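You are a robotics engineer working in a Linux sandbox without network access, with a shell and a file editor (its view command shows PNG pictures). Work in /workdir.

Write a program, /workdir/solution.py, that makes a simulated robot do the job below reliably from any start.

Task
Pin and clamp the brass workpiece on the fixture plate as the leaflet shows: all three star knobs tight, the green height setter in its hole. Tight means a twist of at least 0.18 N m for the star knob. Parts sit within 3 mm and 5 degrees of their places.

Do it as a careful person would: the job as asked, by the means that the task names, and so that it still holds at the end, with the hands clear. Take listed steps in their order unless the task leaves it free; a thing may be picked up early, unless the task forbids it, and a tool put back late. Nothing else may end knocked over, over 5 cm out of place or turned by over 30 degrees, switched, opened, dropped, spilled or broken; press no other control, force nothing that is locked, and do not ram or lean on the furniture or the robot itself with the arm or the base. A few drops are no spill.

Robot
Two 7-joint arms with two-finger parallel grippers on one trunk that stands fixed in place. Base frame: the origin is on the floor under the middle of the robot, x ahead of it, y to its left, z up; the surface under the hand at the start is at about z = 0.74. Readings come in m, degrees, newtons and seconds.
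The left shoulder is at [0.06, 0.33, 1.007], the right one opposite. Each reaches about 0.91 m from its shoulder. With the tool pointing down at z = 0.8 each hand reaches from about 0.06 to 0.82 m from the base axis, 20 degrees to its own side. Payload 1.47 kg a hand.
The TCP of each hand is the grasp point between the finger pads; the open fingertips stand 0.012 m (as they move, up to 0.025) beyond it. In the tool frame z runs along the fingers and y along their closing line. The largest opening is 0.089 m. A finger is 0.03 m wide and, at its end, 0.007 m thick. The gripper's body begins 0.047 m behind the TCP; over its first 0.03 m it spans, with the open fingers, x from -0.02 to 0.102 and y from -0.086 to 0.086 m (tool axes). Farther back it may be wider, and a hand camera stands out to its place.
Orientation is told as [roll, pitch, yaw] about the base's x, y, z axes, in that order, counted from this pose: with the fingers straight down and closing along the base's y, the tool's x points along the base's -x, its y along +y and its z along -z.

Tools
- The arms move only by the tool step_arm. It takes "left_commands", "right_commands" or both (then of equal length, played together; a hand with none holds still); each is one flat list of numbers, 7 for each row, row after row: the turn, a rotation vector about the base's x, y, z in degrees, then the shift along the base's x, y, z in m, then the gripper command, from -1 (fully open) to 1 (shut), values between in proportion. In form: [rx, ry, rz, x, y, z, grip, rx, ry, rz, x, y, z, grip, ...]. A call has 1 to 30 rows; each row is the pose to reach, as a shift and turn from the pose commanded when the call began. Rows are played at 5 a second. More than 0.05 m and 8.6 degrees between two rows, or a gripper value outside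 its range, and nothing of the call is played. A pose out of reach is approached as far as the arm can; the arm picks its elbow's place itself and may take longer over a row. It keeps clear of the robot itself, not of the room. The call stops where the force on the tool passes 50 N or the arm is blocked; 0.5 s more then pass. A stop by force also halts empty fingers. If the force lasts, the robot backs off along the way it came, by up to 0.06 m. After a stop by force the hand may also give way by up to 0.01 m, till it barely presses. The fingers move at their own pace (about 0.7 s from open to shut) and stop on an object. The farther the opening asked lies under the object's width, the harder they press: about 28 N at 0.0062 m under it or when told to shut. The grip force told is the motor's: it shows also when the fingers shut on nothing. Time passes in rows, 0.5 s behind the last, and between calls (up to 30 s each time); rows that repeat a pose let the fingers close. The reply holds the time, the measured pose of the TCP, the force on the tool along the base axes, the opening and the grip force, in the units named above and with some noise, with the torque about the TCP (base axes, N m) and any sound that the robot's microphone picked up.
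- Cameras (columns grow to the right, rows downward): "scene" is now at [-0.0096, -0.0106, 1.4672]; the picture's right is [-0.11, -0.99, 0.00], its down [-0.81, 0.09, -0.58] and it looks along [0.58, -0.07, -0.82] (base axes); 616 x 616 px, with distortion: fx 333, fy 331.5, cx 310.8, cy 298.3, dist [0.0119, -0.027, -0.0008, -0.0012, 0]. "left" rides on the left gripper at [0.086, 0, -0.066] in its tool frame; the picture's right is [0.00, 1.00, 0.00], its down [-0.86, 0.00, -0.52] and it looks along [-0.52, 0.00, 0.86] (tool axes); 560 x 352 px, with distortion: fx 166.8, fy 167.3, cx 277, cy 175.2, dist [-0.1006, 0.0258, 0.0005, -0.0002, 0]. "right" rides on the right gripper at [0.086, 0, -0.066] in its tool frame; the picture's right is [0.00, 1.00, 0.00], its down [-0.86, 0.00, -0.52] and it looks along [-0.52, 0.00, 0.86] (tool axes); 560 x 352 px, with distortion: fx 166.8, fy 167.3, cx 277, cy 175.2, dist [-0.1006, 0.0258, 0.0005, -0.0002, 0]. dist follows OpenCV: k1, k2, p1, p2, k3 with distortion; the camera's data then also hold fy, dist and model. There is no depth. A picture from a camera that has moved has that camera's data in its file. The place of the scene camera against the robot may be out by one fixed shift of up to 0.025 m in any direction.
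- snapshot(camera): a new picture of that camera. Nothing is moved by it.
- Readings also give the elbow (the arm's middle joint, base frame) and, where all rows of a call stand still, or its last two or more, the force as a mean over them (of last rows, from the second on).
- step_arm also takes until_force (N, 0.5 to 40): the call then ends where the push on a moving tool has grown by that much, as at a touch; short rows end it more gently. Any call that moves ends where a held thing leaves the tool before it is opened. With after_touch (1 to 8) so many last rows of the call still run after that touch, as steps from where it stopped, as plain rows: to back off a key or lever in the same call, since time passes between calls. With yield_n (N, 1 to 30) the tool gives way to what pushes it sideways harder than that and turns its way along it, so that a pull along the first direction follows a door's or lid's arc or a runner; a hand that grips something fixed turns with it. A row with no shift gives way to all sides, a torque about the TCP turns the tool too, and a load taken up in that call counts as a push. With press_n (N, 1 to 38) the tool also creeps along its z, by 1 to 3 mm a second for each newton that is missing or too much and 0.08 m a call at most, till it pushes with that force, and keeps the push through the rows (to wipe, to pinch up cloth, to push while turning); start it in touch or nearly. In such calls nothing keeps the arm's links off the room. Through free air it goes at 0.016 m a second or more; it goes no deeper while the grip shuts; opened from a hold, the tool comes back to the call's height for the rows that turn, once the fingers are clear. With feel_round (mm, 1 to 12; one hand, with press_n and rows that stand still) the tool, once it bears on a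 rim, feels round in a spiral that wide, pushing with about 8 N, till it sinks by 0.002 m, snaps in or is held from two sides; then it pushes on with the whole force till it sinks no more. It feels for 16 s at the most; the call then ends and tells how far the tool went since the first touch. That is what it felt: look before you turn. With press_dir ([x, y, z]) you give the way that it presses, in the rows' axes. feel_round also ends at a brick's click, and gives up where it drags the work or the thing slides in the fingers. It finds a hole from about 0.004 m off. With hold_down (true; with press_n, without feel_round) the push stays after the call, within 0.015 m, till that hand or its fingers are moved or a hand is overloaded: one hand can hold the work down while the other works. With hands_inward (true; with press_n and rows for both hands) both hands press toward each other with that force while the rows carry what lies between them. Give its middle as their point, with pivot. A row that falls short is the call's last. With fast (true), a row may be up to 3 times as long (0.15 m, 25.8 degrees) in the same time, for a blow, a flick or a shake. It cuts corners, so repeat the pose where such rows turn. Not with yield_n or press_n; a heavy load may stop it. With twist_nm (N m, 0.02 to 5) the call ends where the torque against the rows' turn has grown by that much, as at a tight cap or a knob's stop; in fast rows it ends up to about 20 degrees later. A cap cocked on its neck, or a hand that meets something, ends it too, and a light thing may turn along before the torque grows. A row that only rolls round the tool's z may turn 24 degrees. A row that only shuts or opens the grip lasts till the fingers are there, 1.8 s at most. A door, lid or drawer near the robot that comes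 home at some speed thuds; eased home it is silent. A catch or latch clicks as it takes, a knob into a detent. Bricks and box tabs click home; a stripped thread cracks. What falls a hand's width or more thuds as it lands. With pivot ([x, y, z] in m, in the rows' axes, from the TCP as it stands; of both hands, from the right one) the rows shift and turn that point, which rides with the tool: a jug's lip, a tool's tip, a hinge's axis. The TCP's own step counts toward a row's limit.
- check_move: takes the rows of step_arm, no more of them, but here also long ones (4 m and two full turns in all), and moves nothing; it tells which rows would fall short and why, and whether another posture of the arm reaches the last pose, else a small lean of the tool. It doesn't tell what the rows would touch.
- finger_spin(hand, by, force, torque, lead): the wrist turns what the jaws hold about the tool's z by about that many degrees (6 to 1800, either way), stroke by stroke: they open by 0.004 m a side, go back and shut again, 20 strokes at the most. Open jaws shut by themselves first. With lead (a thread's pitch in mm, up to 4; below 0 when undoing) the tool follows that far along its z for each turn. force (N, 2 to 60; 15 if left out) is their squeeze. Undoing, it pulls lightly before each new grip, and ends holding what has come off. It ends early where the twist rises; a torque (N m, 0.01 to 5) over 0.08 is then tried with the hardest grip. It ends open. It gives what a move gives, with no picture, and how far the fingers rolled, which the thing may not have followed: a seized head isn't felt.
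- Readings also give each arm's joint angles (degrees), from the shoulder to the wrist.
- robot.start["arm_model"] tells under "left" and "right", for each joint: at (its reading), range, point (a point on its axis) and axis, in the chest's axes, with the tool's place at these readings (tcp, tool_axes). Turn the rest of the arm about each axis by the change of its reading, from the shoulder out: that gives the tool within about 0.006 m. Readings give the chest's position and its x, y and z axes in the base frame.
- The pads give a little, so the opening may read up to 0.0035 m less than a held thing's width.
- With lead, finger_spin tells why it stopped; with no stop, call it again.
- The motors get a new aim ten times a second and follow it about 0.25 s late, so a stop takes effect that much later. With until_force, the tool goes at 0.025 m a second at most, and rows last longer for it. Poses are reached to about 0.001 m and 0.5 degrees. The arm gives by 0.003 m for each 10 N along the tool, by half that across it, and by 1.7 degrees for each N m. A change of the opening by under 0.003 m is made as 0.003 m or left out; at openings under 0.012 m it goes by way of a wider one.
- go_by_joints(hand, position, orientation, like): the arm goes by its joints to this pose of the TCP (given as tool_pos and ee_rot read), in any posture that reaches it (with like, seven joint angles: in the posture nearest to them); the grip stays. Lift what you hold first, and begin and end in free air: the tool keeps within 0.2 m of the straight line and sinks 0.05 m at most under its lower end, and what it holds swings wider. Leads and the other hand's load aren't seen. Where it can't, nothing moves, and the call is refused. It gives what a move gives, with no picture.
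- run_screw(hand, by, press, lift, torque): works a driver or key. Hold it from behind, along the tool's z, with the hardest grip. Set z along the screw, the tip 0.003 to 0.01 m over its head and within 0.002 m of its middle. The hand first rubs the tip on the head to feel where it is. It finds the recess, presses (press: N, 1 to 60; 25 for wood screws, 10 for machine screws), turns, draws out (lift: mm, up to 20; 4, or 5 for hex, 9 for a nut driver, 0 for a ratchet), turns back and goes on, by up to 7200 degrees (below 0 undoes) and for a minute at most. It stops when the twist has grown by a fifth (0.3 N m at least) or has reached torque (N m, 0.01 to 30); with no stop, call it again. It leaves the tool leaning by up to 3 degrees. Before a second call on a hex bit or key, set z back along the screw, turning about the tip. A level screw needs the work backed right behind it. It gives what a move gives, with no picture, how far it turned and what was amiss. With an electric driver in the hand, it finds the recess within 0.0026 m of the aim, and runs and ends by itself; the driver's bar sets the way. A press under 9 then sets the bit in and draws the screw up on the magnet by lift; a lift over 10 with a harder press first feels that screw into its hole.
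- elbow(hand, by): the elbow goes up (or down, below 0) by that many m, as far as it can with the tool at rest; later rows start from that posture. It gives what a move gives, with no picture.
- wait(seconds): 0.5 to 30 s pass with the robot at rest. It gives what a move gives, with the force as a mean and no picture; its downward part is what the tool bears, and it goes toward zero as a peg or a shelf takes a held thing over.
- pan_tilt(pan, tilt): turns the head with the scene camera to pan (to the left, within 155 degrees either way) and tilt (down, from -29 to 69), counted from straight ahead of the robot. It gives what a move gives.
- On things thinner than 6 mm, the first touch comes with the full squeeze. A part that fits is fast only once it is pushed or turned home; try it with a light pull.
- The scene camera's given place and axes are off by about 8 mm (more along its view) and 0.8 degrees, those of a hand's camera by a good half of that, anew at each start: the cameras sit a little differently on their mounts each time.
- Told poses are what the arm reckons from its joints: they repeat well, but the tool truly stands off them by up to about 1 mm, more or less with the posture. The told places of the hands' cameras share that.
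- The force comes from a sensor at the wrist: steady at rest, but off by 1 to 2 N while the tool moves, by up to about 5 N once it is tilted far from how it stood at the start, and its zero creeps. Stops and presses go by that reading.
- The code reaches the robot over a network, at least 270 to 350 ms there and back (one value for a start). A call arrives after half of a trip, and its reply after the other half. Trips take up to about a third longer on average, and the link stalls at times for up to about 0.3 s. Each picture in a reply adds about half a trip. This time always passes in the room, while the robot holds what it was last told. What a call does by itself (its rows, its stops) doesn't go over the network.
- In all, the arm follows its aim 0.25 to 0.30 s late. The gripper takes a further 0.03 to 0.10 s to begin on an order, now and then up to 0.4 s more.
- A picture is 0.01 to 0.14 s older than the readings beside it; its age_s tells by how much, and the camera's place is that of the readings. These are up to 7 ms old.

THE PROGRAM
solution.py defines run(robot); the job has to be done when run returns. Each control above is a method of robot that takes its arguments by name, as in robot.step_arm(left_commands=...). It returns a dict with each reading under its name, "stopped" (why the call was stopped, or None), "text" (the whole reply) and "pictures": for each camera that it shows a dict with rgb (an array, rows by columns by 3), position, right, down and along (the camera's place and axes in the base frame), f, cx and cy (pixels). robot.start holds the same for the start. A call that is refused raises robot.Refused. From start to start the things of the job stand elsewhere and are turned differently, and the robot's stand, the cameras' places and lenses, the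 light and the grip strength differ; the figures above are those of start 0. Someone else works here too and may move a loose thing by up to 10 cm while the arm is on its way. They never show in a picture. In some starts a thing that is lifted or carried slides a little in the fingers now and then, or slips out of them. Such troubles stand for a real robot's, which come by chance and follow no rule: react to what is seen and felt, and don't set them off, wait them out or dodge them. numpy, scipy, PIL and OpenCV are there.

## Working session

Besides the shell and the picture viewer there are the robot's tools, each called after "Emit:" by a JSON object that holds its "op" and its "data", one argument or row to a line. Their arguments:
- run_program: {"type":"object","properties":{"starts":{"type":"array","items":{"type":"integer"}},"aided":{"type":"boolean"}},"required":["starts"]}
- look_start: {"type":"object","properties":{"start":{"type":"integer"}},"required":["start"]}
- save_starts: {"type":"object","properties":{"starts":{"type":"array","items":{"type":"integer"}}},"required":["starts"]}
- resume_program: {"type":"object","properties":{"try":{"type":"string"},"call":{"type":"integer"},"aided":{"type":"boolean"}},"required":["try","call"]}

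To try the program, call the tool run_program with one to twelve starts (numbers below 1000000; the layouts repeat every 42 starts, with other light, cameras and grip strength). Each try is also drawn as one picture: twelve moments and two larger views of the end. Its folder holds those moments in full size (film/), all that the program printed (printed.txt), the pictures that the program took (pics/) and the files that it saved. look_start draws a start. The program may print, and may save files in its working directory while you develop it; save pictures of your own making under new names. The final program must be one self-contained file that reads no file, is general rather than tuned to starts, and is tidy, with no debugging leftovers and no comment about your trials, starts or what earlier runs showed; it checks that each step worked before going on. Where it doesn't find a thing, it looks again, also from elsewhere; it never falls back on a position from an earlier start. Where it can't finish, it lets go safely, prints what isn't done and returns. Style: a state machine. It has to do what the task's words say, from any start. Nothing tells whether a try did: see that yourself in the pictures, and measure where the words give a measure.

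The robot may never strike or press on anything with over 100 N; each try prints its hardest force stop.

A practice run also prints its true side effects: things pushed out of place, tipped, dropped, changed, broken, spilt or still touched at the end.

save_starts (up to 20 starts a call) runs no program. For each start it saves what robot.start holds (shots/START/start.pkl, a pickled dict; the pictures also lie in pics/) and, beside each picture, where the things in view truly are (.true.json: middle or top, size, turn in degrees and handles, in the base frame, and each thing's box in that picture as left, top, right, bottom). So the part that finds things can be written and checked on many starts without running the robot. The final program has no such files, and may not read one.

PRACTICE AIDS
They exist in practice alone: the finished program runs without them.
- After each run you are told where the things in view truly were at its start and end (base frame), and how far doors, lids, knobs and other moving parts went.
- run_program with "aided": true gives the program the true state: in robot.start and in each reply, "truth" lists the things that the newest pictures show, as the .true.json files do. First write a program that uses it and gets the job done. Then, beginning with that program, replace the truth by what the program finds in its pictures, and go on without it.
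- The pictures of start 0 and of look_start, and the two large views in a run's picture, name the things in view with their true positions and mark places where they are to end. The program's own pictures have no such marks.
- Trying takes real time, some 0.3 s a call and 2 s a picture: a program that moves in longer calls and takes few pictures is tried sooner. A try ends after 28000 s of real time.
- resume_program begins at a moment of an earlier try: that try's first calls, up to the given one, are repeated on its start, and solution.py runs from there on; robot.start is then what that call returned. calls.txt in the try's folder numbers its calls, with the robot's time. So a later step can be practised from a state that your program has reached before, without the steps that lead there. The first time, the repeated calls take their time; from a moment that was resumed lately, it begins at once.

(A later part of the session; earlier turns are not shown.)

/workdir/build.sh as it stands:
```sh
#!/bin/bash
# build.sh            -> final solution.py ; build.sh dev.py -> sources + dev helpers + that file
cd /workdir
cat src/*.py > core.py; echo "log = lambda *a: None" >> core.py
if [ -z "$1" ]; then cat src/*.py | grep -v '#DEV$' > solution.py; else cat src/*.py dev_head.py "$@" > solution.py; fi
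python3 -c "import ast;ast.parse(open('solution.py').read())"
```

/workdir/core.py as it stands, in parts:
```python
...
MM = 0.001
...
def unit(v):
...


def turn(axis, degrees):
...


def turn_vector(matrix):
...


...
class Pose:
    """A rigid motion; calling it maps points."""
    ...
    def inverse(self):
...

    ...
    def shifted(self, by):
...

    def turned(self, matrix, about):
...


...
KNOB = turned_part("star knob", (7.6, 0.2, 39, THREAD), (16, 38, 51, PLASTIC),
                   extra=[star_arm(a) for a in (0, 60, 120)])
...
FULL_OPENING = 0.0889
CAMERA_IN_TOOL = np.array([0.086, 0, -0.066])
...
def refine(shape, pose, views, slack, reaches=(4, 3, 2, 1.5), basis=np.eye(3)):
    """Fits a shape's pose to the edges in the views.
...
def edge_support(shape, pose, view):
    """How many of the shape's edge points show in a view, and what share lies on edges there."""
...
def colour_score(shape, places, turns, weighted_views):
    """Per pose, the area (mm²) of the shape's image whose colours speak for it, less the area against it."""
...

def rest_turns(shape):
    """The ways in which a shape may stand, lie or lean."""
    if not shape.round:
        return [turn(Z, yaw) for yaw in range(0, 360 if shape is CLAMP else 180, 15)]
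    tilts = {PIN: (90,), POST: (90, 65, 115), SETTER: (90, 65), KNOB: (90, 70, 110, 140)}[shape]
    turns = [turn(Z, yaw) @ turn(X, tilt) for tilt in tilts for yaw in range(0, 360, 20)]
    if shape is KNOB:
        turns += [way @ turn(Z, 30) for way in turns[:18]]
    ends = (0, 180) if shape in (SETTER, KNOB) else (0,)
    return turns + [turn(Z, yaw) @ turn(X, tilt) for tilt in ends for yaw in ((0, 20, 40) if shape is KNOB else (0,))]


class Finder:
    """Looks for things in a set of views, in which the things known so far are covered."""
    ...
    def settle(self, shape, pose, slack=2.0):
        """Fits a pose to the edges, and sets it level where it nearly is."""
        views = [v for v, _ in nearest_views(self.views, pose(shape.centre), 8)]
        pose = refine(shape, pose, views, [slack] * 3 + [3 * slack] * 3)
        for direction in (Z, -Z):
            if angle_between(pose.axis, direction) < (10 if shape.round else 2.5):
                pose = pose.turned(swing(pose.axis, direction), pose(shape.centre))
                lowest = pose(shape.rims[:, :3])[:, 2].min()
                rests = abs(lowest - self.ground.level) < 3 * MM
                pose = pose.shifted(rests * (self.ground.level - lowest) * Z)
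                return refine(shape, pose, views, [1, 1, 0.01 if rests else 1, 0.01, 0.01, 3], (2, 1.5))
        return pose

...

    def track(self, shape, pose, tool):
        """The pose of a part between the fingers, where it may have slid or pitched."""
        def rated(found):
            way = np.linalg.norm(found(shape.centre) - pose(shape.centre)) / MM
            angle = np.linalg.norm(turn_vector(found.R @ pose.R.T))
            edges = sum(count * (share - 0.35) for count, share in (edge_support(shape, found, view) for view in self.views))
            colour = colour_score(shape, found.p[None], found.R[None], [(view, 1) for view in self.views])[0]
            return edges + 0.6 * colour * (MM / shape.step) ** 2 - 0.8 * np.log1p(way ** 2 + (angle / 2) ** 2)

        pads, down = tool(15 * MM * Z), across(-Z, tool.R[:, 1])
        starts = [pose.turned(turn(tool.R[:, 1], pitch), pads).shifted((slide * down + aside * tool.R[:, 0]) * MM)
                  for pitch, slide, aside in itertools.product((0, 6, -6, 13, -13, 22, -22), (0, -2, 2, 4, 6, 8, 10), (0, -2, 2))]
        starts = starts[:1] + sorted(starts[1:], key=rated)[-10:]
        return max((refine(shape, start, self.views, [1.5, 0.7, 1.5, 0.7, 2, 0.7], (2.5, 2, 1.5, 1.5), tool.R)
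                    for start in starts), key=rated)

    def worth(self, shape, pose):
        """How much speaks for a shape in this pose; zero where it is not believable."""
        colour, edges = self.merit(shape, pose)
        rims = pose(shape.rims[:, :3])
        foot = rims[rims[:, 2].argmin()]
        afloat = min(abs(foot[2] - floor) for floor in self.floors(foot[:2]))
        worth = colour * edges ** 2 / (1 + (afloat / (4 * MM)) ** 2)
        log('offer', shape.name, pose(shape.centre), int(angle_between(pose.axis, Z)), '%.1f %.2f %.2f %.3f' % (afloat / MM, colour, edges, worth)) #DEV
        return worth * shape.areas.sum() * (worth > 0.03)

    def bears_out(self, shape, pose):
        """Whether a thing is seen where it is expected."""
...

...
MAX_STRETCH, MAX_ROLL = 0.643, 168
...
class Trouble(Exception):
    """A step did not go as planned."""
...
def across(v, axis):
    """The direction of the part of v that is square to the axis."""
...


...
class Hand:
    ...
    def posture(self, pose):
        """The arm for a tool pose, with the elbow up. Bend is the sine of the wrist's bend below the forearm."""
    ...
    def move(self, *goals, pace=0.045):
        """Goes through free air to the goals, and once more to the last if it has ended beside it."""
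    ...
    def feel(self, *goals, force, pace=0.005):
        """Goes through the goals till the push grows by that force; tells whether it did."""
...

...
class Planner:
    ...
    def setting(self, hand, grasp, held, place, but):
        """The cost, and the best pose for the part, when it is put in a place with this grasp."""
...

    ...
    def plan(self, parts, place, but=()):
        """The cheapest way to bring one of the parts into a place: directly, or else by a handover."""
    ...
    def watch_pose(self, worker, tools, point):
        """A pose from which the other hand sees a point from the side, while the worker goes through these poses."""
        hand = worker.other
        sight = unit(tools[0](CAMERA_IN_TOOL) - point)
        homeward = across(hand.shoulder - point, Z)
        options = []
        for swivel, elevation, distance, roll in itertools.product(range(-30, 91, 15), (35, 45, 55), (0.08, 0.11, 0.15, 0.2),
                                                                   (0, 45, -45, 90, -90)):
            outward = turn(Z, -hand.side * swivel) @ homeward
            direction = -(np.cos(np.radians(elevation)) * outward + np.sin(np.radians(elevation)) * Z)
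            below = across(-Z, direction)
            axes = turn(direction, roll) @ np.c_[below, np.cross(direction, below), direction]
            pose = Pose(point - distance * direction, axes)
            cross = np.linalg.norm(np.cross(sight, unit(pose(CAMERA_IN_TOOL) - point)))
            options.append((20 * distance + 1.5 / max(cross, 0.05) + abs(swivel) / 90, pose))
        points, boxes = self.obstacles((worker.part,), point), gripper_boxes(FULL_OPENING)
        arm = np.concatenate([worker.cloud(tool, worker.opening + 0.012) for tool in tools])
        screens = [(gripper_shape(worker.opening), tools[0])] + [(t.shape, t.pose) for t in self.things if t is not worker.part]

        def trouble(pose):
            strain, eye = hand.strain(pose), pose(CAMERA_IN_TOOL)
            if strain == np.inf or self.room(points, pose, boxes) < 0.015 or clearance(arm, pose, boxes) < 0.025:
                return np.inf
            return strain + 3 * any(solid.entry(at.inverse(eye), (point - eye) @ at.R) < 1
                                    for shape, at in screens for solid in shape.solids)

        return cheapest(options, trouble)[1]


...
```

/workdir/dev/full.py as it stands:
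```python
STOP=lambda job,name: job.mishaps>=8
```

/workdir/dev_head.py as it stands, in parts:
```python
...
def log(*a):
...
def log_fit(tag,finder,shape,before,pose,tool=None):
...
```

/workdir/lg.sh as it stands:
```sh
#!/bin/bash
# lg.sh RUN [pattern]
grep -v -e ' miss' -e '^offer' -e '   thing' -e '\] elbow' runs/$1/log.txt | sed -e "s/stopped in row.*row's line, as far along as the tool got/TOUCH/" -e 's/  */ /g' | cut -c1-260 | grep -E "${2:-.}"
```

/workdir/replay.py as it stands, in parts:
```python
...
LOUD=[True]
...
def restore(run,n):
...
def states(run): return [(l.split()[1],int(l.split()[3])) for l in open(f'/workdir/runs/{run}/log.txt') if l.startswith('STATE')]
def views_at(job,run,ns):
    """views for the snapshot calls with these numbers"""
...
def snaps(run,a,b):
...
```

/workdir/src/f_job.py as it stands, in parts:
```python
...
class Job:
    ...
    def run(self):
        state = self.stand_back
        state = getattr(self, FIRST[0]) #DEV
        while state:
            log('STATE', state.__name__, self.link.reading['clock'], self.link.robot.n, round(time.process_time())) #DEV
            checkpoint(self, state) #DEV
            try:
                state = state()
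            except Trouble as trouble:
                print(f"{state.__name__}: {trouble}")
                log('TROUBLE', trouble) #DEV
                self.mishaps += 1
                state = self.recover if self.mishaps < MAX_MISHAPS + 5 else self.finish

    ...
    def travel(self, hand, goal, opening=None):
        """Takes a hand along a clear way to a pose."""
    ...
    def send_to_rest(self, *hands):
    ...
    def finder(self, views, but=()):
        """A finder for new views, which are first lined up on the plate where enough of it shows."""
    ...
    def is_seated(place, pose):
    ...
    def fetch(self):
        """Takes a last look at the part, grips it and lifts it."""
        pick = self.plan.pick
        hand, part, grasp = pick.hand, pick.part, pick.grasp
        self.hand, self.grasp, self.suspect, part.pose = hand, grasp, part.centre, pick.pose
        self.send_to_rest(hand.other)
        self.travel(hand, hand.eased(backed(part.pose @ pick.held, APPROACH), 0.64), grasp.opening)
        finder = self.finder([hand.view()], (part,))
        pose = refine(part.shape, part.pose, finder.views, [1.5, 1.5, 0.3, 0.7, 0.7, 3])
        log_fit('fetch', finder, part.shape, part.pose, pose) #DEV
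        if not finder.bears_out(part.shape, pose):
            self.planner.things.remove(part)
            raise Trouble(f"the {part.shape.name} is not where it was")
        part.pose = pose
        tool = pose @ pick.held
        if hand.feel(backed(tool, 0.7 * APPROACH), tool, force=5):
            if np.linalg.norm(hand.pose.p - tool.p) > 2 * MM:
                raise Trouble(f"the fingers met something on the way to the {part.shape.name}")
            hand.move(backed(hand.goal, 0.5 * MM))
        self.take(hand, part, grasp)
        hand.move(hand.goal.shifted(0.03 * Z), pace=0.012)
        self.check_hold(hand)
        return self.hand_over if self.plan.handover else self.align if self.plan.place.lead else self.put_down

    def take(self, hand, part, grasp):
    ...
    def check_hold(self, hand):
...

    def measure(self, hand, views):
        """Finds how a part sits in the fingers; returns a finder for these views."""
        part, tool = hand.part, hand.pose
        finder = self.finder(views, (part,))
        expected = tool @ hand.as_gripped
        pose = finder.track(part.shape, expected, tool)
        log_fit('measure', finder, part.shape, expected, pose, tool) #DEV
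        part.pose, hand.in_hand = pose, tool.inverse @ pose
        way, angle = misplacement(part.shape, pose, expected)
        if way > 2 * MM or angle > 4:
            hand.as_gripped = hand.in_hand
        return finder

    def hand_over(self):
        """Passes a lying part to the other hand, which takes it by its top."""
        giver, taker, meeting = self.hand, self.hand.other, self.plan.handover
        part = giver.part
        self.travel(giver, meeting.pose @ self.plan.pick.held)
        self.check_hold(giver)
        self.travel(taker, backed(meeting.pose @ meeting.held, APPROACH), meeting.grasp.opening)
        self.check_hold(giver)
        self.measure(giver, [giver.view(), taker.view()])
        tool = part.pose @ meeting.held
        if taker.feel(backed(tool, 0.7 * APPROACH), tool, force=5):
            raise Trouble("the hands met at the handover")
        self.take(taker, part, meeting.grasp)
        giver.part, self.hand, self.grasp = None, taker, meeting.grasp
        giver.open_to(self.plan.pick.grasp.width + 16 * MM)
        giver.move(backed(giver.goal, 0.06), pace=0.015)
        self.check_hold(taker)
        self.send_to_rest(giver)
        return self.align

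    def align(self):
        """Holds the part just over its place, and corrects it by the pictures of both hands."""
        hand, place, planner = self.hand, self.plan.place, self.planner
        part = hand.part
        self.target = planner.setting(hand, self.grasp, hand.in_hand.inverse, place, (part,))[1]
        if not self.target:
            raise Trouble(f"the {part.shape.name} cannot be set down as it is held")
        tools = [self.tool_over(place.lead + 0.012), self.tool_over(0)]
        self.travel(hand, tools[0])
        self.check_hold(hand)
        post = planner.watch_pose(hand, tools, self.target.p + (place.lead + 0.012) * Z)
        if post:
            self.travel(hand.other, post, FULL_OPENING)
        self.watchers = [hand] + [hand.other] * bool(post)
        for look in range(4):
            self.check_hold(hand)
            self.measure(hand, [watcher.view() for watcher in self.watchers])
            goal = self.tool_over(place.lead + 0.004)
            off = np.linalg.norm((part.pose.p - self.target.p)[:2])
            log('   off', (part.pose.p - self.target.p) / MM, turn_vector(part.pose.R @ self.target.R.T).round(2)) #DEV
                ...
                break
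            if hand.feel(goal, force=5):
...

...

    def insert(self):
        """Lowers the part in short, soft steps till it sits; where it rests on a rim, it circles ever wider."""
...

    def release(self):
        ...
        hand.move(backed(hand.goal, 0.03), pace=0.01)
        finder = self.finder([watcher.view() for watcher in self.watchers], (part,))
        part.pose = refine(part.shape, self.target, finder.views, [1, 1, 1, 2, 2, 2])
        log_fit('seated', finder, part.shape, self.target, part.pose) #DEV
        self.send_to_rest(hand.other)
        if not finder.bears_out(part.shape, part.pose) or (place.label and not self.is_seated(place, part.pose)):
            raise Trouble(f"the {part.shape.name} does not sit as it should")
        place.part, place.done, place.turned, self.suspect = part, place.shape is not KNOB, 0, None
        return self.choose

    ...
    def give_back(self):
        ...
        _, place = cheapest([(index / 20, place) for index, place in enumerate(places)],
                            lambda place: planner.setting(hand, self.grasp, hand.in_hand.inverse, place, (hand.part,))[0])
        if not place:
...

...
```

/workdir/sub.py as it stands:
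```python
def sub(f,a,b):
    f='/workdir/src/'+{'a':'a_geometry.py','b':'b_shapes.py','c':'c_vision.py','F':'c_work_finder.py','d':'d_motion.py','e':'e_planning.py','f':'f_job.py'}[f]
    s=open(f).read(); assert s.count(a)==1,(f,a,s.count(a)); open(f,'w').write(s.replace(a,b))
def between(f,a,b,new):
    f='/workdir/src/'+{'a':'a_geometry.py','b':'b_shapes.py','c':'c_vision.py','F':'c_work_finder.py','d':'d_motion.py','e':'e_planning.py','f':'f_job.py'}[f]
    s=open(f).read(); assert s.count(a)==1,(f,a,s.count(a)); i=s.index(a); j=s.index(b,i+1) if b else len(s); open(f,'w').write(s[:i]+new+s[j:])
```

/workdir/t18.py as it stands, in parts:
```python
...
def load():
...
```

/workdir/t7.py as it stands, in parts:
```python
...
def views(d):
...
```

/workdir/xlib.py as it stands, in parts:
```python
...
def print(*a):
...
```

View /workdir/v/a.png

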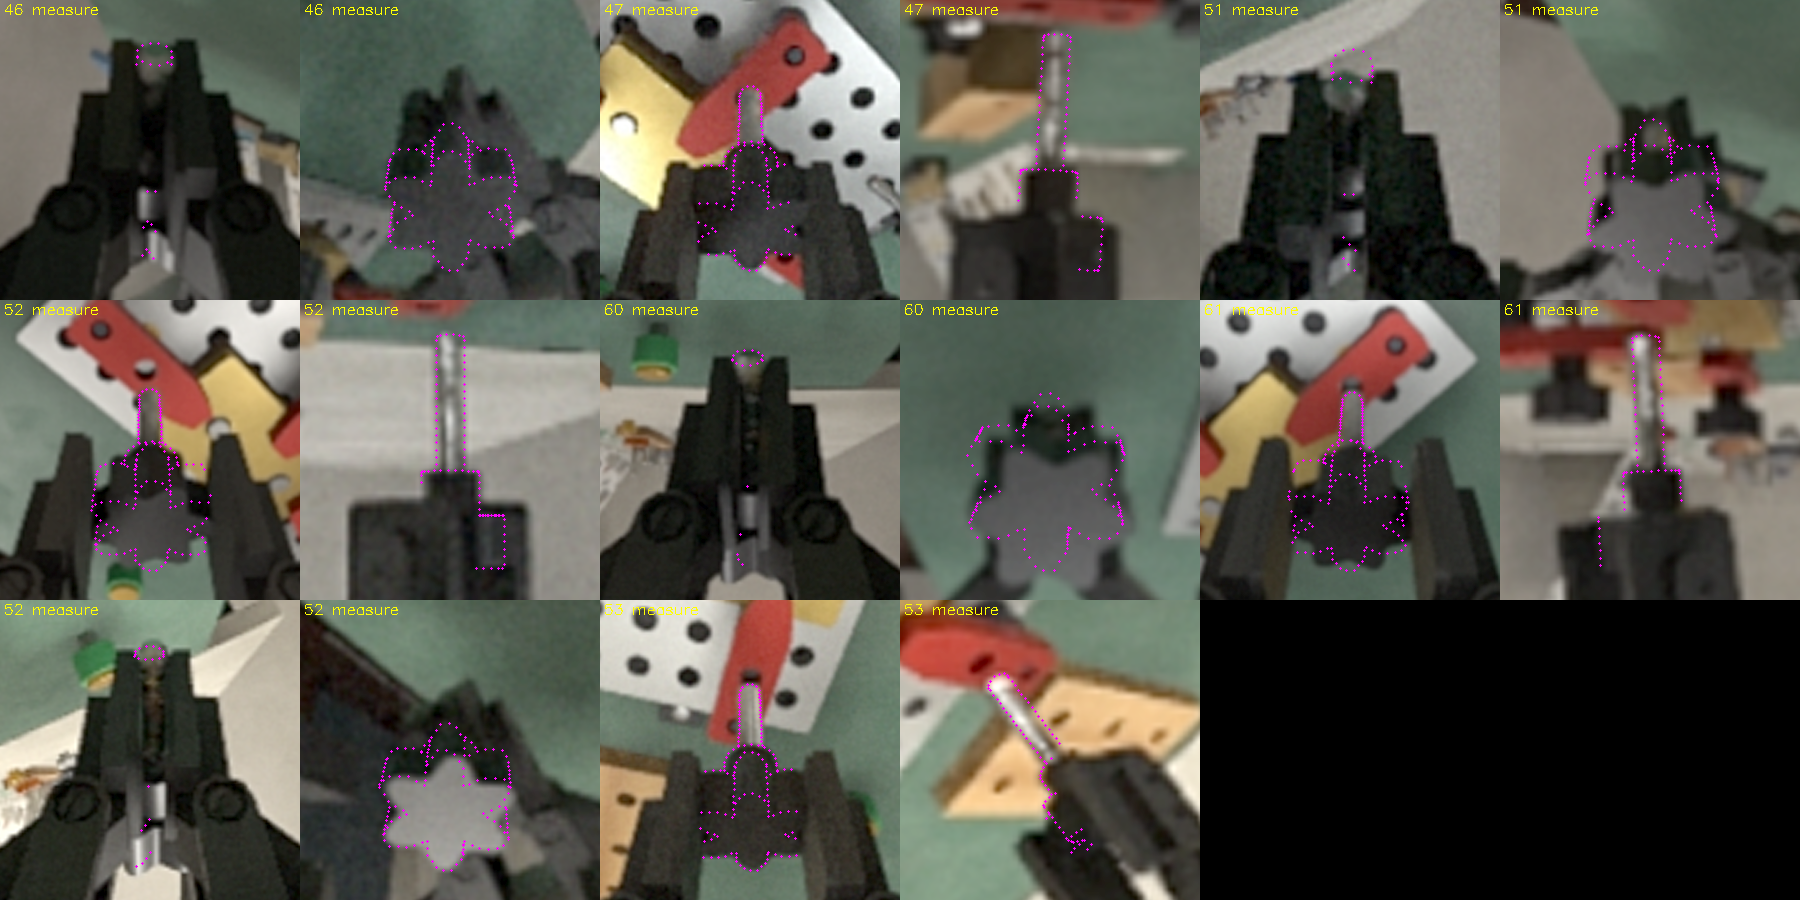

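```bash
cd /workdir && python3 - <<'EOF'
from sub import *
between('F','    def track(self','    def worth(self','''    def track(self, shape, pose, tool):
        """The pose of a part between the fingers: as expected, unless it clearly shows to have slid or pitched."""
        def fitted(start):
            return refine(shape, start, self.views, [0.7, 0.7, 0.7, 0.5, 0.7, 0.5], (2.5, 2, 1.5), tool.R)

        def rated(found):
            way = np.linalg.norm(found(shape.centre) - pose(shape.centre)) / MM
            angle = np.linalg.norm(turn_vector(found.R @ pose.R.T))
            return support(shape, found, self.views) - weight * (min(2 * max(0, way - 3.5), 6) + min(0.7 * angle, 8))

        spin = max(star_turns(shape), key=lambda spin: support(shape, fitted(pose @ spin), self.views))
        pose, pads, weight = pose @ spin, tool(15 * MM * Z), np.sqrt(len(self.views) / 2)
        starts = [pose.turned(turn(tool.R[:, 1], pitch), pads).shifted(tool.R @ (x, 0, z) * MM)
                  for pitch, x, z in itertools.product((0, 5, -5, 10, -10, 16, -16, 23, -23), range(-6, 7, 2), range(-6, 7, 2))
                  if np.hypot(x, z) < (7 if abs(pitch) < 8 else 3)]
        stayed, moved = fitted(pose), max(map(fitted, sorted(starts, key=rated)[-8:]), key=rated)
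        return (moved if rated(moved) > rated(stayed) + 4 * weight else stayed) @ spin.inverse

''')
sub('F','''def rest_turns(shape):''','''def support(shape, pose, views):
    """A score for a pose that counts the edge points borne out and, less, the colours."""
    edges = sum(count * (share - 0.35) for count, share in (edge_support(shape, pose, view) for view in views))
    colour = colour_score(shape, pose.p[None], pose.R[None], [(view, 1) for view in views])[0]
    return edges + 0.15 * len(views) * colour * (MM / shape.step) ** 2


def star_turns(shape):
    """The turns about its own axis that have to be tried to fit a shape."""
    return [Pose(R=turn(Z, degrees)) for degrees in ((0, 15, -15, 30) if shape is KNOB else (0,))]


def fit(shape, pose, views, slack):
    fits = [refine(shape, pose @ spin, views, slack) for spin in star_turns(shape)]
    return fits[0] if len(fits) == 1 else max(fits, key=lambda found: support(shape, found, views))


def rest_turns(shape):''')
sub('F','pose = refine(shape, pose, views, [slack] * 3 + [3 * slack] * 3)','pose = fit(shape, pose, views, [slack] * 3 + [3 * slack] * 3)')
EOF
cat > t21.py <<'EOF'
"""new tracker on recorded scenes (joint over the looks)"""
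from t18 import *
import copy
prev=None; t0=time.process_time()
for d in load():
    if len(sys.argv)>1 and d['run'][9:] not in sys.argv[1:]: continue
    S,V,t=d['shape'],d['f'],d['tool']; p=t@d['held']
    if d['j']>1: continue
    old=[]
    if d['j']==1:
        for v in prev['f']: v.camera=t@prev['tool'].inverse@v.camera; old.append(v)
    f=Finder.__new__(Finder); f.views=V+old
    q=f.track(S,p,t); prev=d
    dv=np.r_[(q(S.centre)-p(S.centre))@t.R/MM,turn_vector(q.R@p.R.T)@t.R]
    if np.linalg.norm(dv[:3])>1.6 or np.linalg.norm(dv[3:])>2.2: print(d['run'][9:].rjust(3),d['n'],d['j'],d['state'][:4],S.name[-6:].rjust(6),dv.round(1),[round(edge_support(S,q,v)[1],2) for v in V],flush=True)
print(time.process_time()-t0)
EOF
(python3 t21.py 86 87 88 90 91 93 > v/o1.txt &  python3 t21.py 97 99 100 103 104 108 > v/o2.txt; wait); cat v/o1.txt v/o2.txt
```

```text
 86 138 0 alig  board [ 2.3  0.9  0.2 -0.1 -0.1  0.1] [0.83, 0.81]
 86 141 1 alig  board [ 2.4  0.6  0.6 -0.1  0.1  0.1] [0.78, 0.84]
 86 201 0 alig l post [-3.4 -0.9 -0.3  0.1  0.2  0. ] [0.72, 0.72]
 86 204 1 alig l post [-3.3 -1.  -0.2  0.1  0.1 -0. ] [0.63, 0.68]
 86 275 0 alig l post [ 2.5 -0.9 -0.3  0.   0.2  0. ] [0.68, 0.69]
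 86 278 1 alig l post [ 2.5 -1.  -0.4  0.   0.3  0. ] [0.68, 0.54]
 86 302 0 alig  clamp [ 1.3 -1.1 -0.  -0.   0.4 -0.3] [0.75, 0.68]
 86 305 1 alig  clamp [ 1.5 -1.1 -0.1  0.   0.4 -0.3] [0.74, 0.67]
 86 330 0 alig  clamp [-3.1 -0.8 -0.1 -0.1 -0.1 -0.1] [0.77, 0.76]
 86 333 1 alig  clamp [-2.9 -0.7 -0.1 -0.3 -0.2  0.1] [0.78, 0.73]
 86 455 0 hand r knob [ 0.1 -0.4 -1.7 -0.1  0.   0.1] [0.54, 0.23]
 86 469 0 alig r knob [-0.7  0.9 -0.9 -0.6  5.4 -0.2] [0.36, 0.7]
 86 472 1 alig r knob [-0.7  1.  -1.  -0.9  5.5 -0.4] [0.35, 0.77]
 87 69 1 alig el pin [0.1 0.5 2.2 0.  0.5 0. ] [0.67, 0.72]
 87 120 0 alig  board [ 2.1 -0.7 -0.  -0.1 -0.1 -0.4] [0.77, 0.73]
 87 123 1 alig  board [ 2.3 -0.7 -0.3 -0.1 -0.1 -0.4] [0.77, 0.69]
 87 148 0 alig kpiece [ 1.5 -1.2  0.4  0.2 -0.1 -0. ] [0.83, 0.66]
 87 151 1 alig kpiece [ 1.6 -1.2  0.4  0.2 -0.1  0. ] [0.83, 0.7]
 87 267 0 alig  clamp [-3.1 -0.8 -0.1 -0.  -0.2  0.2] [0.77, 0.48]
 87 270 1 alig  clamp [-2.3 -0.7 -0.7 -0.1  0.2  0.3] [0.74, 0.6]
 87 320 0 alig  clamp [-2.2  1.  -0.2  0.   0.1 -0.1] [0.76, 0.66]
 87 323 1 alig  clamp [-2.   1.1 -0.2  0.   0.1 -0.1] [0.73, 0.67]
 87 358 0 alig r knob [-1.7  0.6  0.4 -0.1  0.  -0. ] [0.58, 0.78]
 87 361 1 alig r knob [-1.7  0.5  0.7 -0.2  0.6 -0.3] [0.58, 0.74]
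 87 485 0 alig r knob [-3.1  0.9  0.9 -0.4  4.8 -0.1] [0.32, 0.71]
 87 488 1 alig r knob [-3.2  0.8  0.  -0.5  5.5 -0.1] [0.34, 0.69]
 87 498 0 alig r knob [ 0.3 -1.5  0.5  0.8  5.2  0.3] [0.34, 0.58]
 87 501 1 alig r knob [-1.  -1.4  0.2  1.1  4.5  0.5] [0.35, 0.53]
 88 160 1 alig el pin [-1.9  0.3  2.4  0.   0.4  0. ] [0.64, 0.69]
 88 255 0 alig kpiece [ 2.5 -1.   0.4  0.2 -0.2 -0.2] [0.81, 0.68]
 88 258 1 alig kpiece [ 2.5 -1.1  0.5  0.3 -0.3 -0.2] [0.79, 0.69]
 88 284 0 alig l post [ 1.8 -0.5  1.7 -0.   0.1 -0. ] [0.62, 0.6]
 88 287 1 alig l post [ 2.8 -0.3  0.5  0.3  0.   0. ] [0.64, 0.69]
 91 156 0 alig kpiece [ 0.9  1.4  0.4 -0.2  0.5  0.2] [0.84, 0.85]
 91 159 1 alig kpiece [ 1.1  1.4  0.3 -0.2  0.5  0.3] [0.8, 0.77]
 91 296 0 alig  clamp [ 1.3 -1.6  0.5 -0.1  0.2 -0. ] [0.73, 0.58]
 91 299 1 alig  clamp [ 2.2 -1.8 -0.2  0.   0.3  0.1] [0.72, 0.6]
 91 327 0 alig  clamp [-2.2  0.1  2.  -0.1 -5.1 -0. ] [0.61, 0.73]
 93 435 0 alig r knob [ 3.3  0.5  2.4 -0.  -0.3  0. ] [0.59, 0.54]
 93 438 1 alig r knob [3.9 0.6 2.7 0.  4.9 0.1] [0.59, 0.62]
 93 500 0 alig r knob [-2.2  0.7 -4.  -0.5  0.1  0.1] [0.4, 0.82]
 93 503 1 alig r knob [-2.4  0.6 -4.1 -0.6  0.7  0.2] [0.37, 0.66]
 93 574 0 alig r knob [-0.6 -0.8 -0.1  0.3 -5.2 -0. ] [0.38, 0.68]
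 93 577 1 alig r knob [-0.5 -0.6 -0.1  0.6 -5.2 -0.1] [0.37, 0.64]
78.77907816199999
100 105 0 alig el pin [-2.   0.6  0.2  0.   0.1  0. ] [0.71, 0.57]
103 69 1 alig el pin [ 1.   0.3  1.6  0.2  0.3 -0. ] [0.77, 0.72]
103 132 0 alig  board [ 2.2 -0.   0.1  0.1 -0.2 -0. ] [0.89, 0.76]
103 135 1 alig  board [ 2.1 -0.4  0.4 -0.2 -0.3 -0.2] [0.81, 0.8]
103 260 0 alig l post [-2.   0.3 -0.7  0.   0.   0. ] [0.55, 0.79]
103 263 1 alig l post [-1.9  0.4 -0.7  0.1  0.2  0. ] [0.52, 0.73]
108 152 0 alig kpiece [0.2 0.3 2.8 0.1 0.1 0.1] [0.84, 0.81]
108 155 1 alig kpiece [ 0.1  0.3  2.9  0.1 -0.   0.1] [0.79, 0.81]
108 178 0 alig l post [-1.9 -0.2  2.   0.   0.2 -0. ] [0.59, 0.81]
 97 190 1 alig l post [ 1.1 -0.8  1.   0.1  0.2 -0. ] [0.6, 0.6]
 99 362 0 alig r knob [-1.5 -0.8 -0.   0.3 -0.5 -0.1] [0.36, 0.78]
 99 365 1 alig r knob [-2.1 -0.5 -0.   0.5 -0.3 -0.3] [0.4, 0.77]
 99 412 0 hand r knob [ 0.3  0.3 -0.4  0.1  5.2  0.1] [0.62, 0.45]
 99 424 0 alig r knob [-1.2 -0.1  2.5  0.5  4.3 -0. ] [0.61, 0.68]
 99 427 1 alig r knob [-1.4 -0.2  2.2  0.7  1.6 -0.2] [0.6, 0.68]
 99 483 0 put_ r knob [-2.1 -0.1  1.9  0.5 -0.2 -0.5] [0.76]
45.002204621000004
```

```bash
cd /workdir && cat > t22.py <<'EOF'
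from replay import *
LOUD[0]=False
for run in sys.argv[1:]:
    st=states(run)
    for i,(name,n) in enumerate(st[:-1]):
        if name in ('align','fetch') and st[i-1][0]!='recover':
            job,_,r=restore(run,n); h=job.plan.pick.hand if name=='fetch' else job.hand; part=job.plan.pick.part
            ns=snaps(run,n,st[i+1][1])[:2 if name=='align' else 1]
            V=views_at(job,run,ns); b=[v.camera for v in V]; job.finder(V,(part,))
            c=part.centre if name=='fetch' else (h.pose@h.in_hand)(part.shape.centre)
            print(n,name,h.name,part.shape.name,[(((v.camera@k.inverse)(c)-c)/MM).round(1) for v,k in zip(V,b)],h.bias/MM if i<5 else '')
EOF
python3 t22.py 015_start86 | cut -c1-150
```

```text
57 fetch left dowel pin [array([-0., -0., -0.])] [0.6105 0.4044 0.4214]
63 align left dowel pin [array([ 0.1, -0.3, -0.2]), array([1.1, 0. , 0.7])] 
93 fetch left dowel pin [array([-0.1,  0.4, -0.3])] 
99 align left dowel pin [array([ 0.3,  0.1, -0.2]), array([ 0.6, -0.3,  0.8])] 
123 fetch right spoil board [array([ 0.8, -0.3, -0.4])] 
133 align right spoil board [array([ 0., -0.,  0.]), array([0.3, 0.5, 0.5])] 
158 fetch left workpiece [array([-0.2, -0.6,  0.4])] 
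164 align left workpiece [array([ 0.4, -0.5, -0.5]), array([0.5, 0.3, 1. ])] 
190 fetch right heel post [array([-0.1,  0.5, -0.3])] 
197 align right heel post [array([ 0.7,  0.1, -0. ]), array([ 0.1,  0.3, -0. ])] 
221 fetch left heel post [array([ 0.1,  0.3, -0.3])] 
227 align left heel post [array([ 0.3, -0.1, -0.8]), array([0.6, 0.4, 0.3])] 
255 fetch left heel post [array([ 0.4,  0.6, -0.2])] 
272 align right heel post [array([-0.1,  0.6, -0. ]), array([ 0.2, -0.3,  0.1])] 
291 fetch right strap clamp [array([ 0.1, -0.6,  0.6])] 
296 align right strap clamp [array([0.3, 0.5, 0.1]), array([-0. ,  0.5,  0.4])] 
321 fetch right strap clamp [array([ 0.1,  0.4, -0.3])] 
326 align right strap clamp [array([ 0.4, -0.2, -0.4]), array([-0.1,  0.3, -0.1])] 
346 fetch right strap clamp [array([-0.,  0., -0.])] 
351 align right strap clamp [array([ 0.8, -0.4, -0.3]), array([-0.1, -0.5, -0.2])] 
372 fetch right star knob [array([ 0.5,  0.1, -0. ])] 
387 align left star knob [array([-0.3, -0.5, -0.4]), array([ 0.6, -0.1,  0.7])] 
445 fetch right star knob [array([0. , 0.5, 0.6])] 
462 align left star knob [array([ 0.5, -0.1, -0.2]), array([0.9, 0.5, 0.2])] 
520 fetch left star knob [array([-0., -0., -0.])] 
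545 align right star knob [array([ 0.2, -0. , -0.3]), array([-0., -0.,  0.])] 
618 fetch left height setter [array([-0.,  0., -0.])] 
627 align left height setter [array([-0. , -0.4, -0.1]), array([ 0.8, -0.3,  0.3])] 
```

```bash
cd /workdir && for r in 87 88 90 91 97 100 103 104 108; do echo == $r; ./lg.sh 015_start$r 'PLAN|TROUBLE' | grep -B1 TROUBLE | cut -c1-140 | uniq; done
```

```text
== 87
PLAN right knob right knob 11.7 right [ 0.7576 -0.456 0.753 ] handover
TROUBLE the left hand stopped: out of reach
TROUBLE the star knob cannot be set down as it is held
TROUBLE the star knob does not sit as it should
== 88
PLAN right pin right pin 1.3 left [0.746 0.1944 0.7581] 
TROUBLE the dowel pin sticks 6 mm short of its seat
--
PLAN right post None 3.0 right [ 0.5298 -0.0721 0.7502] 
TROUBLE the right hand stopped: stopped in row 5 (right hand): the held thing left the tool; the commanded pose is now the measured one
== 90
PLAN far knob far knob 5.2 left [ 0.5488 -0.152 0.7539] handover
TROUBLE the star knob is not where it was
== 91
PLAN right clamp right clamp 2.8 left [0.7326 0.0508 0.7449] 
TROUBLE the left hand stopped: out of reach
TROUBLE the strap clamp cannot be set down as it is held
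== 97
PLAN left clamp left clamp 0.8 right [0.4371 0.1906 0.7447] 
TROUBLE the right hand stopped: stopped in row 4 (right hand): the held thing left the tool; the commanded pose is now the measured one
== 100
PLAN workpiece workpiece 0.8 left [ 0.41 -0.2272 0.744 ] 
TROUBLE the left hand stopped: stopped in row 4 (left hand): the held thing left the tool; the commanded pose is now the measured one
== 103
PLAN left clamp left clamp 0.8 right [0.4452 0.2031 0.7446] 
TROUBLE the strap clamp is not between the right fingers
== 104
PLAN spoil board spoil board 2.4 right [ 0.4643 -0.3715 0.746 ] 
TROUBLE the right hand stopped: stopped in row 12 (right hand): the held thing left the tool; the commanded pose is now the measured one
== 108
PLAN far clamp far clamp 0.6 right [ 0.4498 -0.044 0.7451] 
TROUBLE the strap clamp is not where it was
```

```bash
cd /workdir && python3 - <<'EOF'
from sub import *
sub('F','[0.7, 0.7, 0.7, 0.5, 0.7, 0.5], (2.5, 2, 1.5), tool.R)','[0.9, 0.9, 0.7, 0.5, 0.7, 0.5], (2.5, 2, 1.5), tool.R)')
between('f','    def measure(self','    def hand_over(self','''    def measure(self, hand, watchers, expected, earlier=()):
        """Finds how a part sits in the fingers from new pictures and earlier ones; returns the new, with the tool's pose."""
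        part, tool = hand.part, hand.pose
        self.check_hold(hand)
        finder = self.finder([watcher.view() for watcher in watchers], (part,))
        looks = [(view, tool.inverse @ view.camera) for view in finder.views]
        for view, camera in earlier:
            view.camera = tool @ camera
            finder.views.append(view)
        part.pose = finder.track(part.shape, tool @ expected, tool)
        log_fit('measure', finder, part.shape, tool @ expected, part.pose, tool) #DEV
        hand.in_hand = tool.inverse @ part.pose
        return looks

''')
sub('f','''"""Finds how a part sits in the fingers from new pictures and earlier ones; returns the new, with the tool's pose."""''','''"""Finds how a part sits in the fingers. Returns the new views and their cameras in the tool frame, for the next look."""''')
sub('f','''        self.check_hold(giver)
        self.measure(giver, [giver.view(), taker.view()])
''','''        self.measure(giver, (giver, taker), giver.in_hand)
''')
between('f','        self.target = planner.setting(hand, self.grasp, hand.in_hand','    def insert(self','''        self.target = planner.setting(hand, self.grasp, hand.as_gripped.inverse, place, (part,))[1] or self.plan.target
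        tools = [self.tool_over(place.lead + 0.012), self.tool_over(0)]
        self.travel(hand, tools[0])
        self.check_hold(hand)
        post = planner.watch_pose(hand, tools, self.target.p + (place.lead + 0.012) * Z)
        if post:
            self.travel(hand.other, post, FULL_OPENING)
        self.watchers = [hand] + [hand.other] * bool(post)
        expected, looks = hand.in_hand, ()
        for look in range(4):
            looks = self.measure(hand, self.watchers, expected, looks)
            goal = self.tool_over(place.lead + 0.004)
            log('   off', (part.pose.p - self.target.p) / MM, turn_vector(part.pose.R @ self.target.R.T).round(2)) #DEV
            if look and np.linalg.norm(goal(hand.in_hand.p) - part.pose.p) < 1.5 * MM:
                break
            if hand.feel(goal, force=5):
                hand.move(hand.goal.shifted(0.006 * Z))
        return self.insert

    def tool_over(self, height):
        """The tool's pose that has the part at a height over its place; it leans a little where the arm is too short."""
        hand, foot = self.hand, self.target.shifted(height * Z)
        tool = foot @ hand.in_hand.inverse
        axis = np.cross(Z, across(hand.shoulder - tool.p, Z))
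        leaning = (tool.turned(turn(axis, lean), foot.p) for lean in np.arange(0, 10, 0.25))
        return next((pose for pose in leaning if hand.posture(pose).stretch < MAX_STRETCH - 2 * MM), tool)

''')
sub('f','''[1] or self.plan.target
''','''[1]
        if not self.target:
            raise Trouble(f"the {part.shape.name} cannot be set down as it is held")
''')
sub('f','''        finder = self.finder([watcher.view() for watcher in self.watchers], (part,))
        part.pose = refine(part.shape, self.target, finder.views, [1, 1, 1, 2, 2, 2])
        log_fit('seated', finder, part.shape, self.target, part.pose) #DEV
        self.send_to_rest(hand.other)
        if not finder.bears_out(part.shape, part.pose) or (place.label and not self.is_seated(place, part.pose)):
''','''        finder = self.finder([watcher.view() for watcher in self.watchers], (part,))
        part.pose = fit(part.shape, self.target, finder.views, [1, 1, 1, 2, 2, 2])
        log_fit('seated', finder, part.shape, self.target, part.pose) #DEV
        self.send_to_rest(hand.other)
        if not place.label:
            return self.search
        if not finder.bears_out(part.shape, part.pose) or not self.is_seated(place, part.pose):
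''')
sub('f','''        self.check_hold(hand)
        self.measure(hand, [hand.view()])
''','''        self.measure(hand, [hand], hand.in_hand)
''')
sub('f','lambda place: planner.setting(hand, self.grasp, hand.in_hand.inverse, place','lambda place: planner.setting(hand, self.grasp, hand.as_gripped.inverse, place')
sub('f','''            except Trouble as trouble:
                print(f"{state.__name__}: {trouble}")
                log('TROUBLE', trouble) #DEV
''','''            except Exception as trouble:
                print(f"{state.__name__}: {trouble}")
                log('TROUBLE', trouble, '' if isinstance(trouble, Trouble) else traceback.format_exc()) #DEV
''')
sub('e','''            cross = np.linalg.norm(np.cross(sight, unit(pose(CAMERA_IN_TOOL) - point)))
            options.append((20 * distance + 1.5 / max(cross, 0.05) + abs(swivel) / 90, pose))
''','''            square = abs(unit(pose(CAMERA_IN_TOOL) - point) @ tools[0].R[:, 1])
            options.append((20 * distance - 4 * square + abs(swivel) / 90, pose))
''')
sub('e','''        sight = unit(tools[0](CAMERA_IN_TOOL) - point)
''','')
EOF
grep -n "finder.track\|self.measure" src/*.py; sed -n 1,60p t12.py; cat pt.sh; cat t6.py
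```

```text
src/f_job.py:304:        part.pose = finder.track(part.shape, tool @ expected, tool)
src/f_job.py:316:        self.measure(giver, (giver, taker), giver.in_hand)
src/f_job.py:344:            looks = self.measure(hand, self.watchers, expected, looks)
src/f_job.py:406:        self.measure(hand, [hand], hand.in_hand)
from t7 import *
from common import truth,start
import json
plates=json.load(open('v/plates.json'))
def world(s):
    T=truth(s); px,py=plates[str(s)]
    for t in T:
        pass
    plate=Pose((px,py,0.74))
    rob=SimpleNamespace(start=start(s)); link=Link(rob); H=[Hand(link,n) for n in('left','right')]; H[0].other,H[1].other=H[1],H[0]
    P=Planner(H,plate); P.things=[Thing(PLATE,plate)]+[Thing(LUG,plate.shifted(k*0.1295*Y)) for k in(-1,1)]
    for t in T:
        if t['name'] in SH:
            sh=SH[t['name']]; R=turn(Z,t['yaw'])@turn(X,t['tilt'])
            if sh is KNOB and t['tilt'] not in (90,180):
                R=max([R,turn(Z,t['yaw']+180)@turn(X,t['tilt'])],key=lambda R:PLATE.gap(plate.inverse((sh.cloud-sh.centre)@R.T+t['centre'])).min())
            P.things.append(Thing(sh,Pose(np.array(t['centre'])-R@sh.centre,R)))
        if t['name']=='clamping leaflet':
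            R=turn(Z,t['yaw']+90)@EASEL; P.things.append(Thing(LEAFLET,Pose(np.r_[t['centre'][:2],0.74]-R@[.0965,0,.21],R)))
    have=[t.shape for t in P.things]
    if PIN_HOLDER not in have: P.things.append(Thing(PIN_HOLDER,Pose((px+.0455,py+.245,.74),turn(Z,90))))
    if KNOB_HOLDER not in have: P.things.append(Thing(KNOB_HOLDER,Pose((px+.0655,py-.25,.74),turn(Z,90))))
    if LEAFLET not in have: P.things.append(Thing(LEAFLET,Pose((px+.26,py+.21,.74),EASEL)))
    g=Ground.__new__(Ground); g.level,g.corner,g.count=.74,plate.p[:2]-(0.3,0.66),(150,260)
    g.points=at_height(g.corner+lattice(*map(np.arange,g.count))*g.CELL,.74); d=(g.points-plate.p).reshape(150,260,3)
    g.map=np.where((d[...,0]>-.21)&(d[...,1]<.355)&(d[...,1]>-.46),MAT,ANY).astype(np.uint8); P.ground=g
    return P
if __name__=='__main__':
  for s in map(int,sys.argv[1:]):
    P=world(s); t0=time.time(); out=[]; placed=[]
    for pl in leaflet_places(P.plate):
        loose=[t for t in P.things if t.shape in SIGNS and 'holder' not in t.shape.name and t not in placed]
        for b in P.in_the_way(pl,[t for t in loose if t.shape is not pl.shape]):
            a=P.plan_aside(b); out.append('ASIDE(%s %s)'%(b.shape.name[-4:],bool(a)))
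            if a: b.pose=a.place.pose
        parts=[t for t in loose if t.shape is pl.shape]
        if not parts: out.append('none'); continue
        plan=P.plan(parts,pl)
        if not plan.pick:
            for b in parts:
                a=P.plan_aside(b,pl)
                if a: b.pose=a.place.pose; out.append('RELOC'); plan=P.plan([b],pl); break
        if not plan.pick:
            t=parts[0]; f=lambda x:'%.1f'%next(x,[np.inf])[0]
            out.append('\n   FAIL:'+pl.label+str(t.centre.round(3).tolist())+' az%.0f'%np.degrees(np.arctan2(*t.pose.R[1::-1,2 if t.shape.round else 0]))+' picks'+str([f(P.picks([t],fam)) for fam in (setting_grasps,any_grasps)])
              +' set'+str(['%.1f'%min(P.setting(h,g,g.tool,pl,(t,))[0]+g.cost for g in setting_grasps(t.shape)) for h in P.hands])+' spare %d'%len(P.spare_places(t))+'\n   '); continue
        out.append(plan.pick.hand.name[0].upper()+('h' if plan.handover else '')+('%.0f'%plan.cost))
        plan.pick.part.pose=pl.pose; placed.append(plan.pick.part)
    o=' '.join(out)
    print(s,P.plate.p[:2],o,'%.0fs'%(time.time()-t0),flush=True)
(python3 t12.py $(seq 0 2 41) > v/p0.txt 2>&1 &  python3 t12.py $(seq 1 2 41) > v/p1.txt 2>&1; wait); cat v/p0.txt v/p1.txt
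from core import *
from common import calls
import pickle,time,sys
np.set_printoptions(suppress=True, precision=2, linewidth=200)
def grip_solids(op): return gripper_shape(op,False)
def told(r,h): return Pose(r[h+'_tool_pos'], Rotation.from_euler("xyz", r[h+"_ee_rot"], True).as_matrix() @ DOWN)
def load(d):
    out=[];truth={}
    for n,k,r in calls(d):
        if isinstance(r,tuple): continue
        if 'left_tool_pos' in r: st=r
        for t in r.get('truth',[]): truth[t['name'],tuple(t['centre'])]=t
        if n=='snapshot': out.append((k['camera'],r['pictures'][k['camera']],st))
    return out,list(truth.values())
if __name__=='__main__':
  for d in sys.argv[1:]:
    P,T=load(d); t=time.time()
    sc,pl=match_plate(View(P[0][1]),np.array([0.58,0,0.756]),np.array([.25,.35]),0.002,[0],[-4,0,4])
    cal={}
    for h in ('left','right'):
        S=[]
        for c,p,st in [x for x in P if x[0]==h][4:9]:
            v=View(p); v.cover(grip_solids(st[h+'_width']),told(st,h))
            sc,q=match_plate(v,pl.p+0.016*Z,0.04,0.002,[-0.012,-0.004,0.004,0.012],[0])
            q=sight_plate(v,q)
            if q is not None: S.append((v.told,v.camera.inverse@q))
        if len(S)<3: continue
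        m,Q,e=calibrate(S); print(d,h,m.p*1000,turn_vector(m.R),Q.p*1000,turn_vector(Q.R)[2:],e)
        S=[]
        for c,p,st in [x for x in P if x[0]==h]:
            v=View(p,m); v.cover(grip_solids(st[h+'_width']),told(st,h))
            q=sight_plate(v,Q)
            if q is not None: S.append((v.told,v.camera.inverse@q))
        m,Q,e=calibrate(S); print('          all',m.p*1000,turn_vector(m.R),Q.p*1000,turn_vector(Q.R)[2:],e)
        cal[h]=(m,Q)
    pickle.dump(cal,open(f'runs/{d}/cal.pkl','wb')); print(time.time()-t)
```

```bash
cd /workdir && cat t7.py t8.py; ./build.sh dev/full.py
```

```text
from t6 import *
def views(d):
    P,T=load(d); cal=pickle.load(open(f'runs/{d}/cal.pkl','rb'))
    plate=Pose(np.mean([cal[h][1].p for h in cal],0)); V=[]
    for c,p,st in P:
        if c in cal:
            v=View(p,cal[c][0]); b=plate.p-cal[c][1].p; v.camera=v.camera.shifted(b); v.hand=told(st,c).shifted(b); v.name=c
            v.arms=[(grip_solids(st[c+'_width']),v.hand)]; V.append(v)
    return plate,V,T
SH={'dowel pin':PIN,'black heel post':POST,'green height setter':SETTER,'star knob':KNOB,'brown spoil board':BOARD,'brass workpiece':WORKPIECE,'red strap clamp':CLAMP,'pin holder':PIN_HOLDER,'knob holder':KNOB_HOLDER}
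def tpose(t):
    s=SH[t['name']]; R=turn(Z,t['yaw']); return Pose(np.array(t['centre'])-R@s.centre,R)
if __name__=='__main__':
    from collections import defaultdict
    D=defaultdict(list)
    for d in sys.argv[1:]:
        plate,V,T=views(d)
        th=[(SH[t['name']],tpose(t)) for t in T if t['name'] in SH and t.get('tilt',0)==0]+[(PLATE,plate)]
        for v in V:
            for s,p in th: v.cover(s.solids,p)
            im=cv2.GaussianBlur(v.rgb.astype(np.float32),(0,0),0.8)+8
            g=(im[...,1]>1.12*im[...,0])&(im[...,1]>im[...,2])&(im[...,1]>40)
            ref=np.median(im[g],0)
            L=np.log(im/ref); F=np.dstack([L[...,0]-L[...,1],L[...,2]-L[...,1],L.mean(2)])
            pts=at_height(np.random.uniform([-.17,-.35],[.15,.25],(600,2)),0.001)+plate.p
            ok=v.shows(pts); D['bench'].append(v.sample(F,v.project(pts[ok])))
            D['ref'].append([[np.log(ref[0]/ref[1]),np.log(ref[2]/ref[1]),np.log(ref).mean()]])
            for s,p in th:
                pts=p(s.skin); n=s.normals@p.R.T; e=v.camera.p-pts
                if np.linalg.norm(e[0])>0.36: continue
                ok=v.shows(pts+n*0.002)&((unit(e)*n).sum(1)>0.5)
                f=v.sample(F,v.project(pts))
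                for c in set(s.colours):
                    for nm,m in (('top',n[:,2]>.5),('side',n[:,2]<.5)):
                        x=f[ok&m&(s.colours==c)]
                        if len(x): D[s.name.split()[-1 if 'holder' not in s.name else 0]+('H' if 'holder' in s.name else '')+str(c)+nm].append(x[np.random.permutation(len(x))[:60]])
    D={k:np.concatenate(v) for k,v in D.items()}; pickle.dump(D,open('v/colours.pkl','wb'))
    ims=[]
    for k in sorted(D):
        x=D[k]; print(k.ljust(16),len(x),*[np.percentile(x[:,i],[5,25,50,75,95]) for i in range(3)])
        im=np.zeros((200,400,3),np.uint8)
        if k=='ref': continue
        for a,col in ((D['bench'][::20],(0,120,0)),(x[:3000] if len(x)<3000 else x[::len(x)//3000],(255,255,255))):
            for u,w,l in a:
                cv2.circle(im,(int(50+u*70),int(140+w*90)),0,col); cv2.circle(im,(int(250+u*70),int(70-l*55)),0,col)
        cv2.putText(im,k,(5,195),0,.5,(0,255,255)); im[0]=im[:,0]=90; ims.append(im)
    ims+=[ims[0]*0]*(-len(ims)%4)
    cv2.imwrite('v/a.png',np.vstack([np.hstack(ims[i:i+4]) for i in range(0,len(ims),4)]))
from t7 import *
import core
np.set_printoptions(suppress=True, precision=3, linewidth=200)
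verbose='-v' in sys.argv
core.log=print if verbose else lambda *a:None
for d in [a for a in sys.argv[1:] if a[0]!='-']:
    plate,V,T=views(d); t0=time.time()
    ground=Ground(V,plate)
    F=Finder(V,ground,[Thing(PLATE,plate)]+[Thing(LUG,plate.shifted(s*0.1295*Y)) for s in(-1,1)])
    lf=F.find_leaflet(plate); tl=[t for t in T if t['name']=='clamping leaflet'][0]
    print(d,'leaflet',(lf.pose([.0965,0,.21])[:2]-tl['centre'][:2])*1000,round(turn_vector(lf.pose.R@EASEL.T)[2]-90-tl['yaw'],1),round(time.time()-t0,1))
    lo,hi=plate.p[:2]+[-.22,-.46],plate.p[:2]+[.33,.43]
    for w in ([PIN_HOLDER],[KNOB_HOLDER],[BOARD],[WORKPIECE],[CLAMP]*3,[SETTER],[KNOB]*3+[POST]*3,[PIN]*2):
        if w[0] is KNOB: ground.rule_out_neighbours(V,F.known); F=Finder(V,ground,F.known)
        t0=time.time(); got=F.find(w,lo,hi); o=[]
        for g in got:
            t=min([t for t in T if SH.get(t['name']) is g.shape],key=lambda t:np.linalg.norm(g.centre-t['centre']))
            e=(g.centre-t['centre'])*1000; tilt=angle_between(g.pose.axis,Z)
            o.append('%s %.1f,%.1f,%.1f t%d/%d'%(g.shape.name.split()[-1],*e,tilt,t['tilt'])+(' y%.0f'%wrapped(turn_vector(g.pose.R)[2]-t['yaw']) if not g.shape.round else ''))
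        o=[x for x in o if '-q' not in sys.argv or np.abs(np.array(x.split()[1].split(','),float)).max()>2.2 or abs(eval(x.split()[2][1:].replace('/','-')))>3]
        if o or len(got)<len(w): print('   ','' if len(got)==len(w) else 'MISSING',' | '.join(o),'(%.1fs)'%(time.time()-t0))
    t0=time.time(); C=ground.clutter(V,F.known)
    im=np.array([(60,120,60),(170,190,200)]+[(0,0,0)]*12,np.uint8)[ground.map]
    im=cv2.resize(im,None,fx=3,fy=3,interpolation=0)
    for c in C[np.argsort(C[:,2])]:
        i,j=((c[:2]-ground.corner)/ground.CELL*3).round().astype(int); im[i:i+3,j:j+3]=(255,min(255,(c[2]-.74)*1700),0)
    for t in F.known:
        for c in t.cloud:
            i,j=((c[:2]-ground.corner)/ground.CELL*3+1).round().astype(int); im[i:i+1,j:j+1]=(0,0,255)
    cv2.imwrite(f'v/g_{d}.png',im[::-1,::-1]); print('   clutter',len(C),round(time.time()-t0,1))
```

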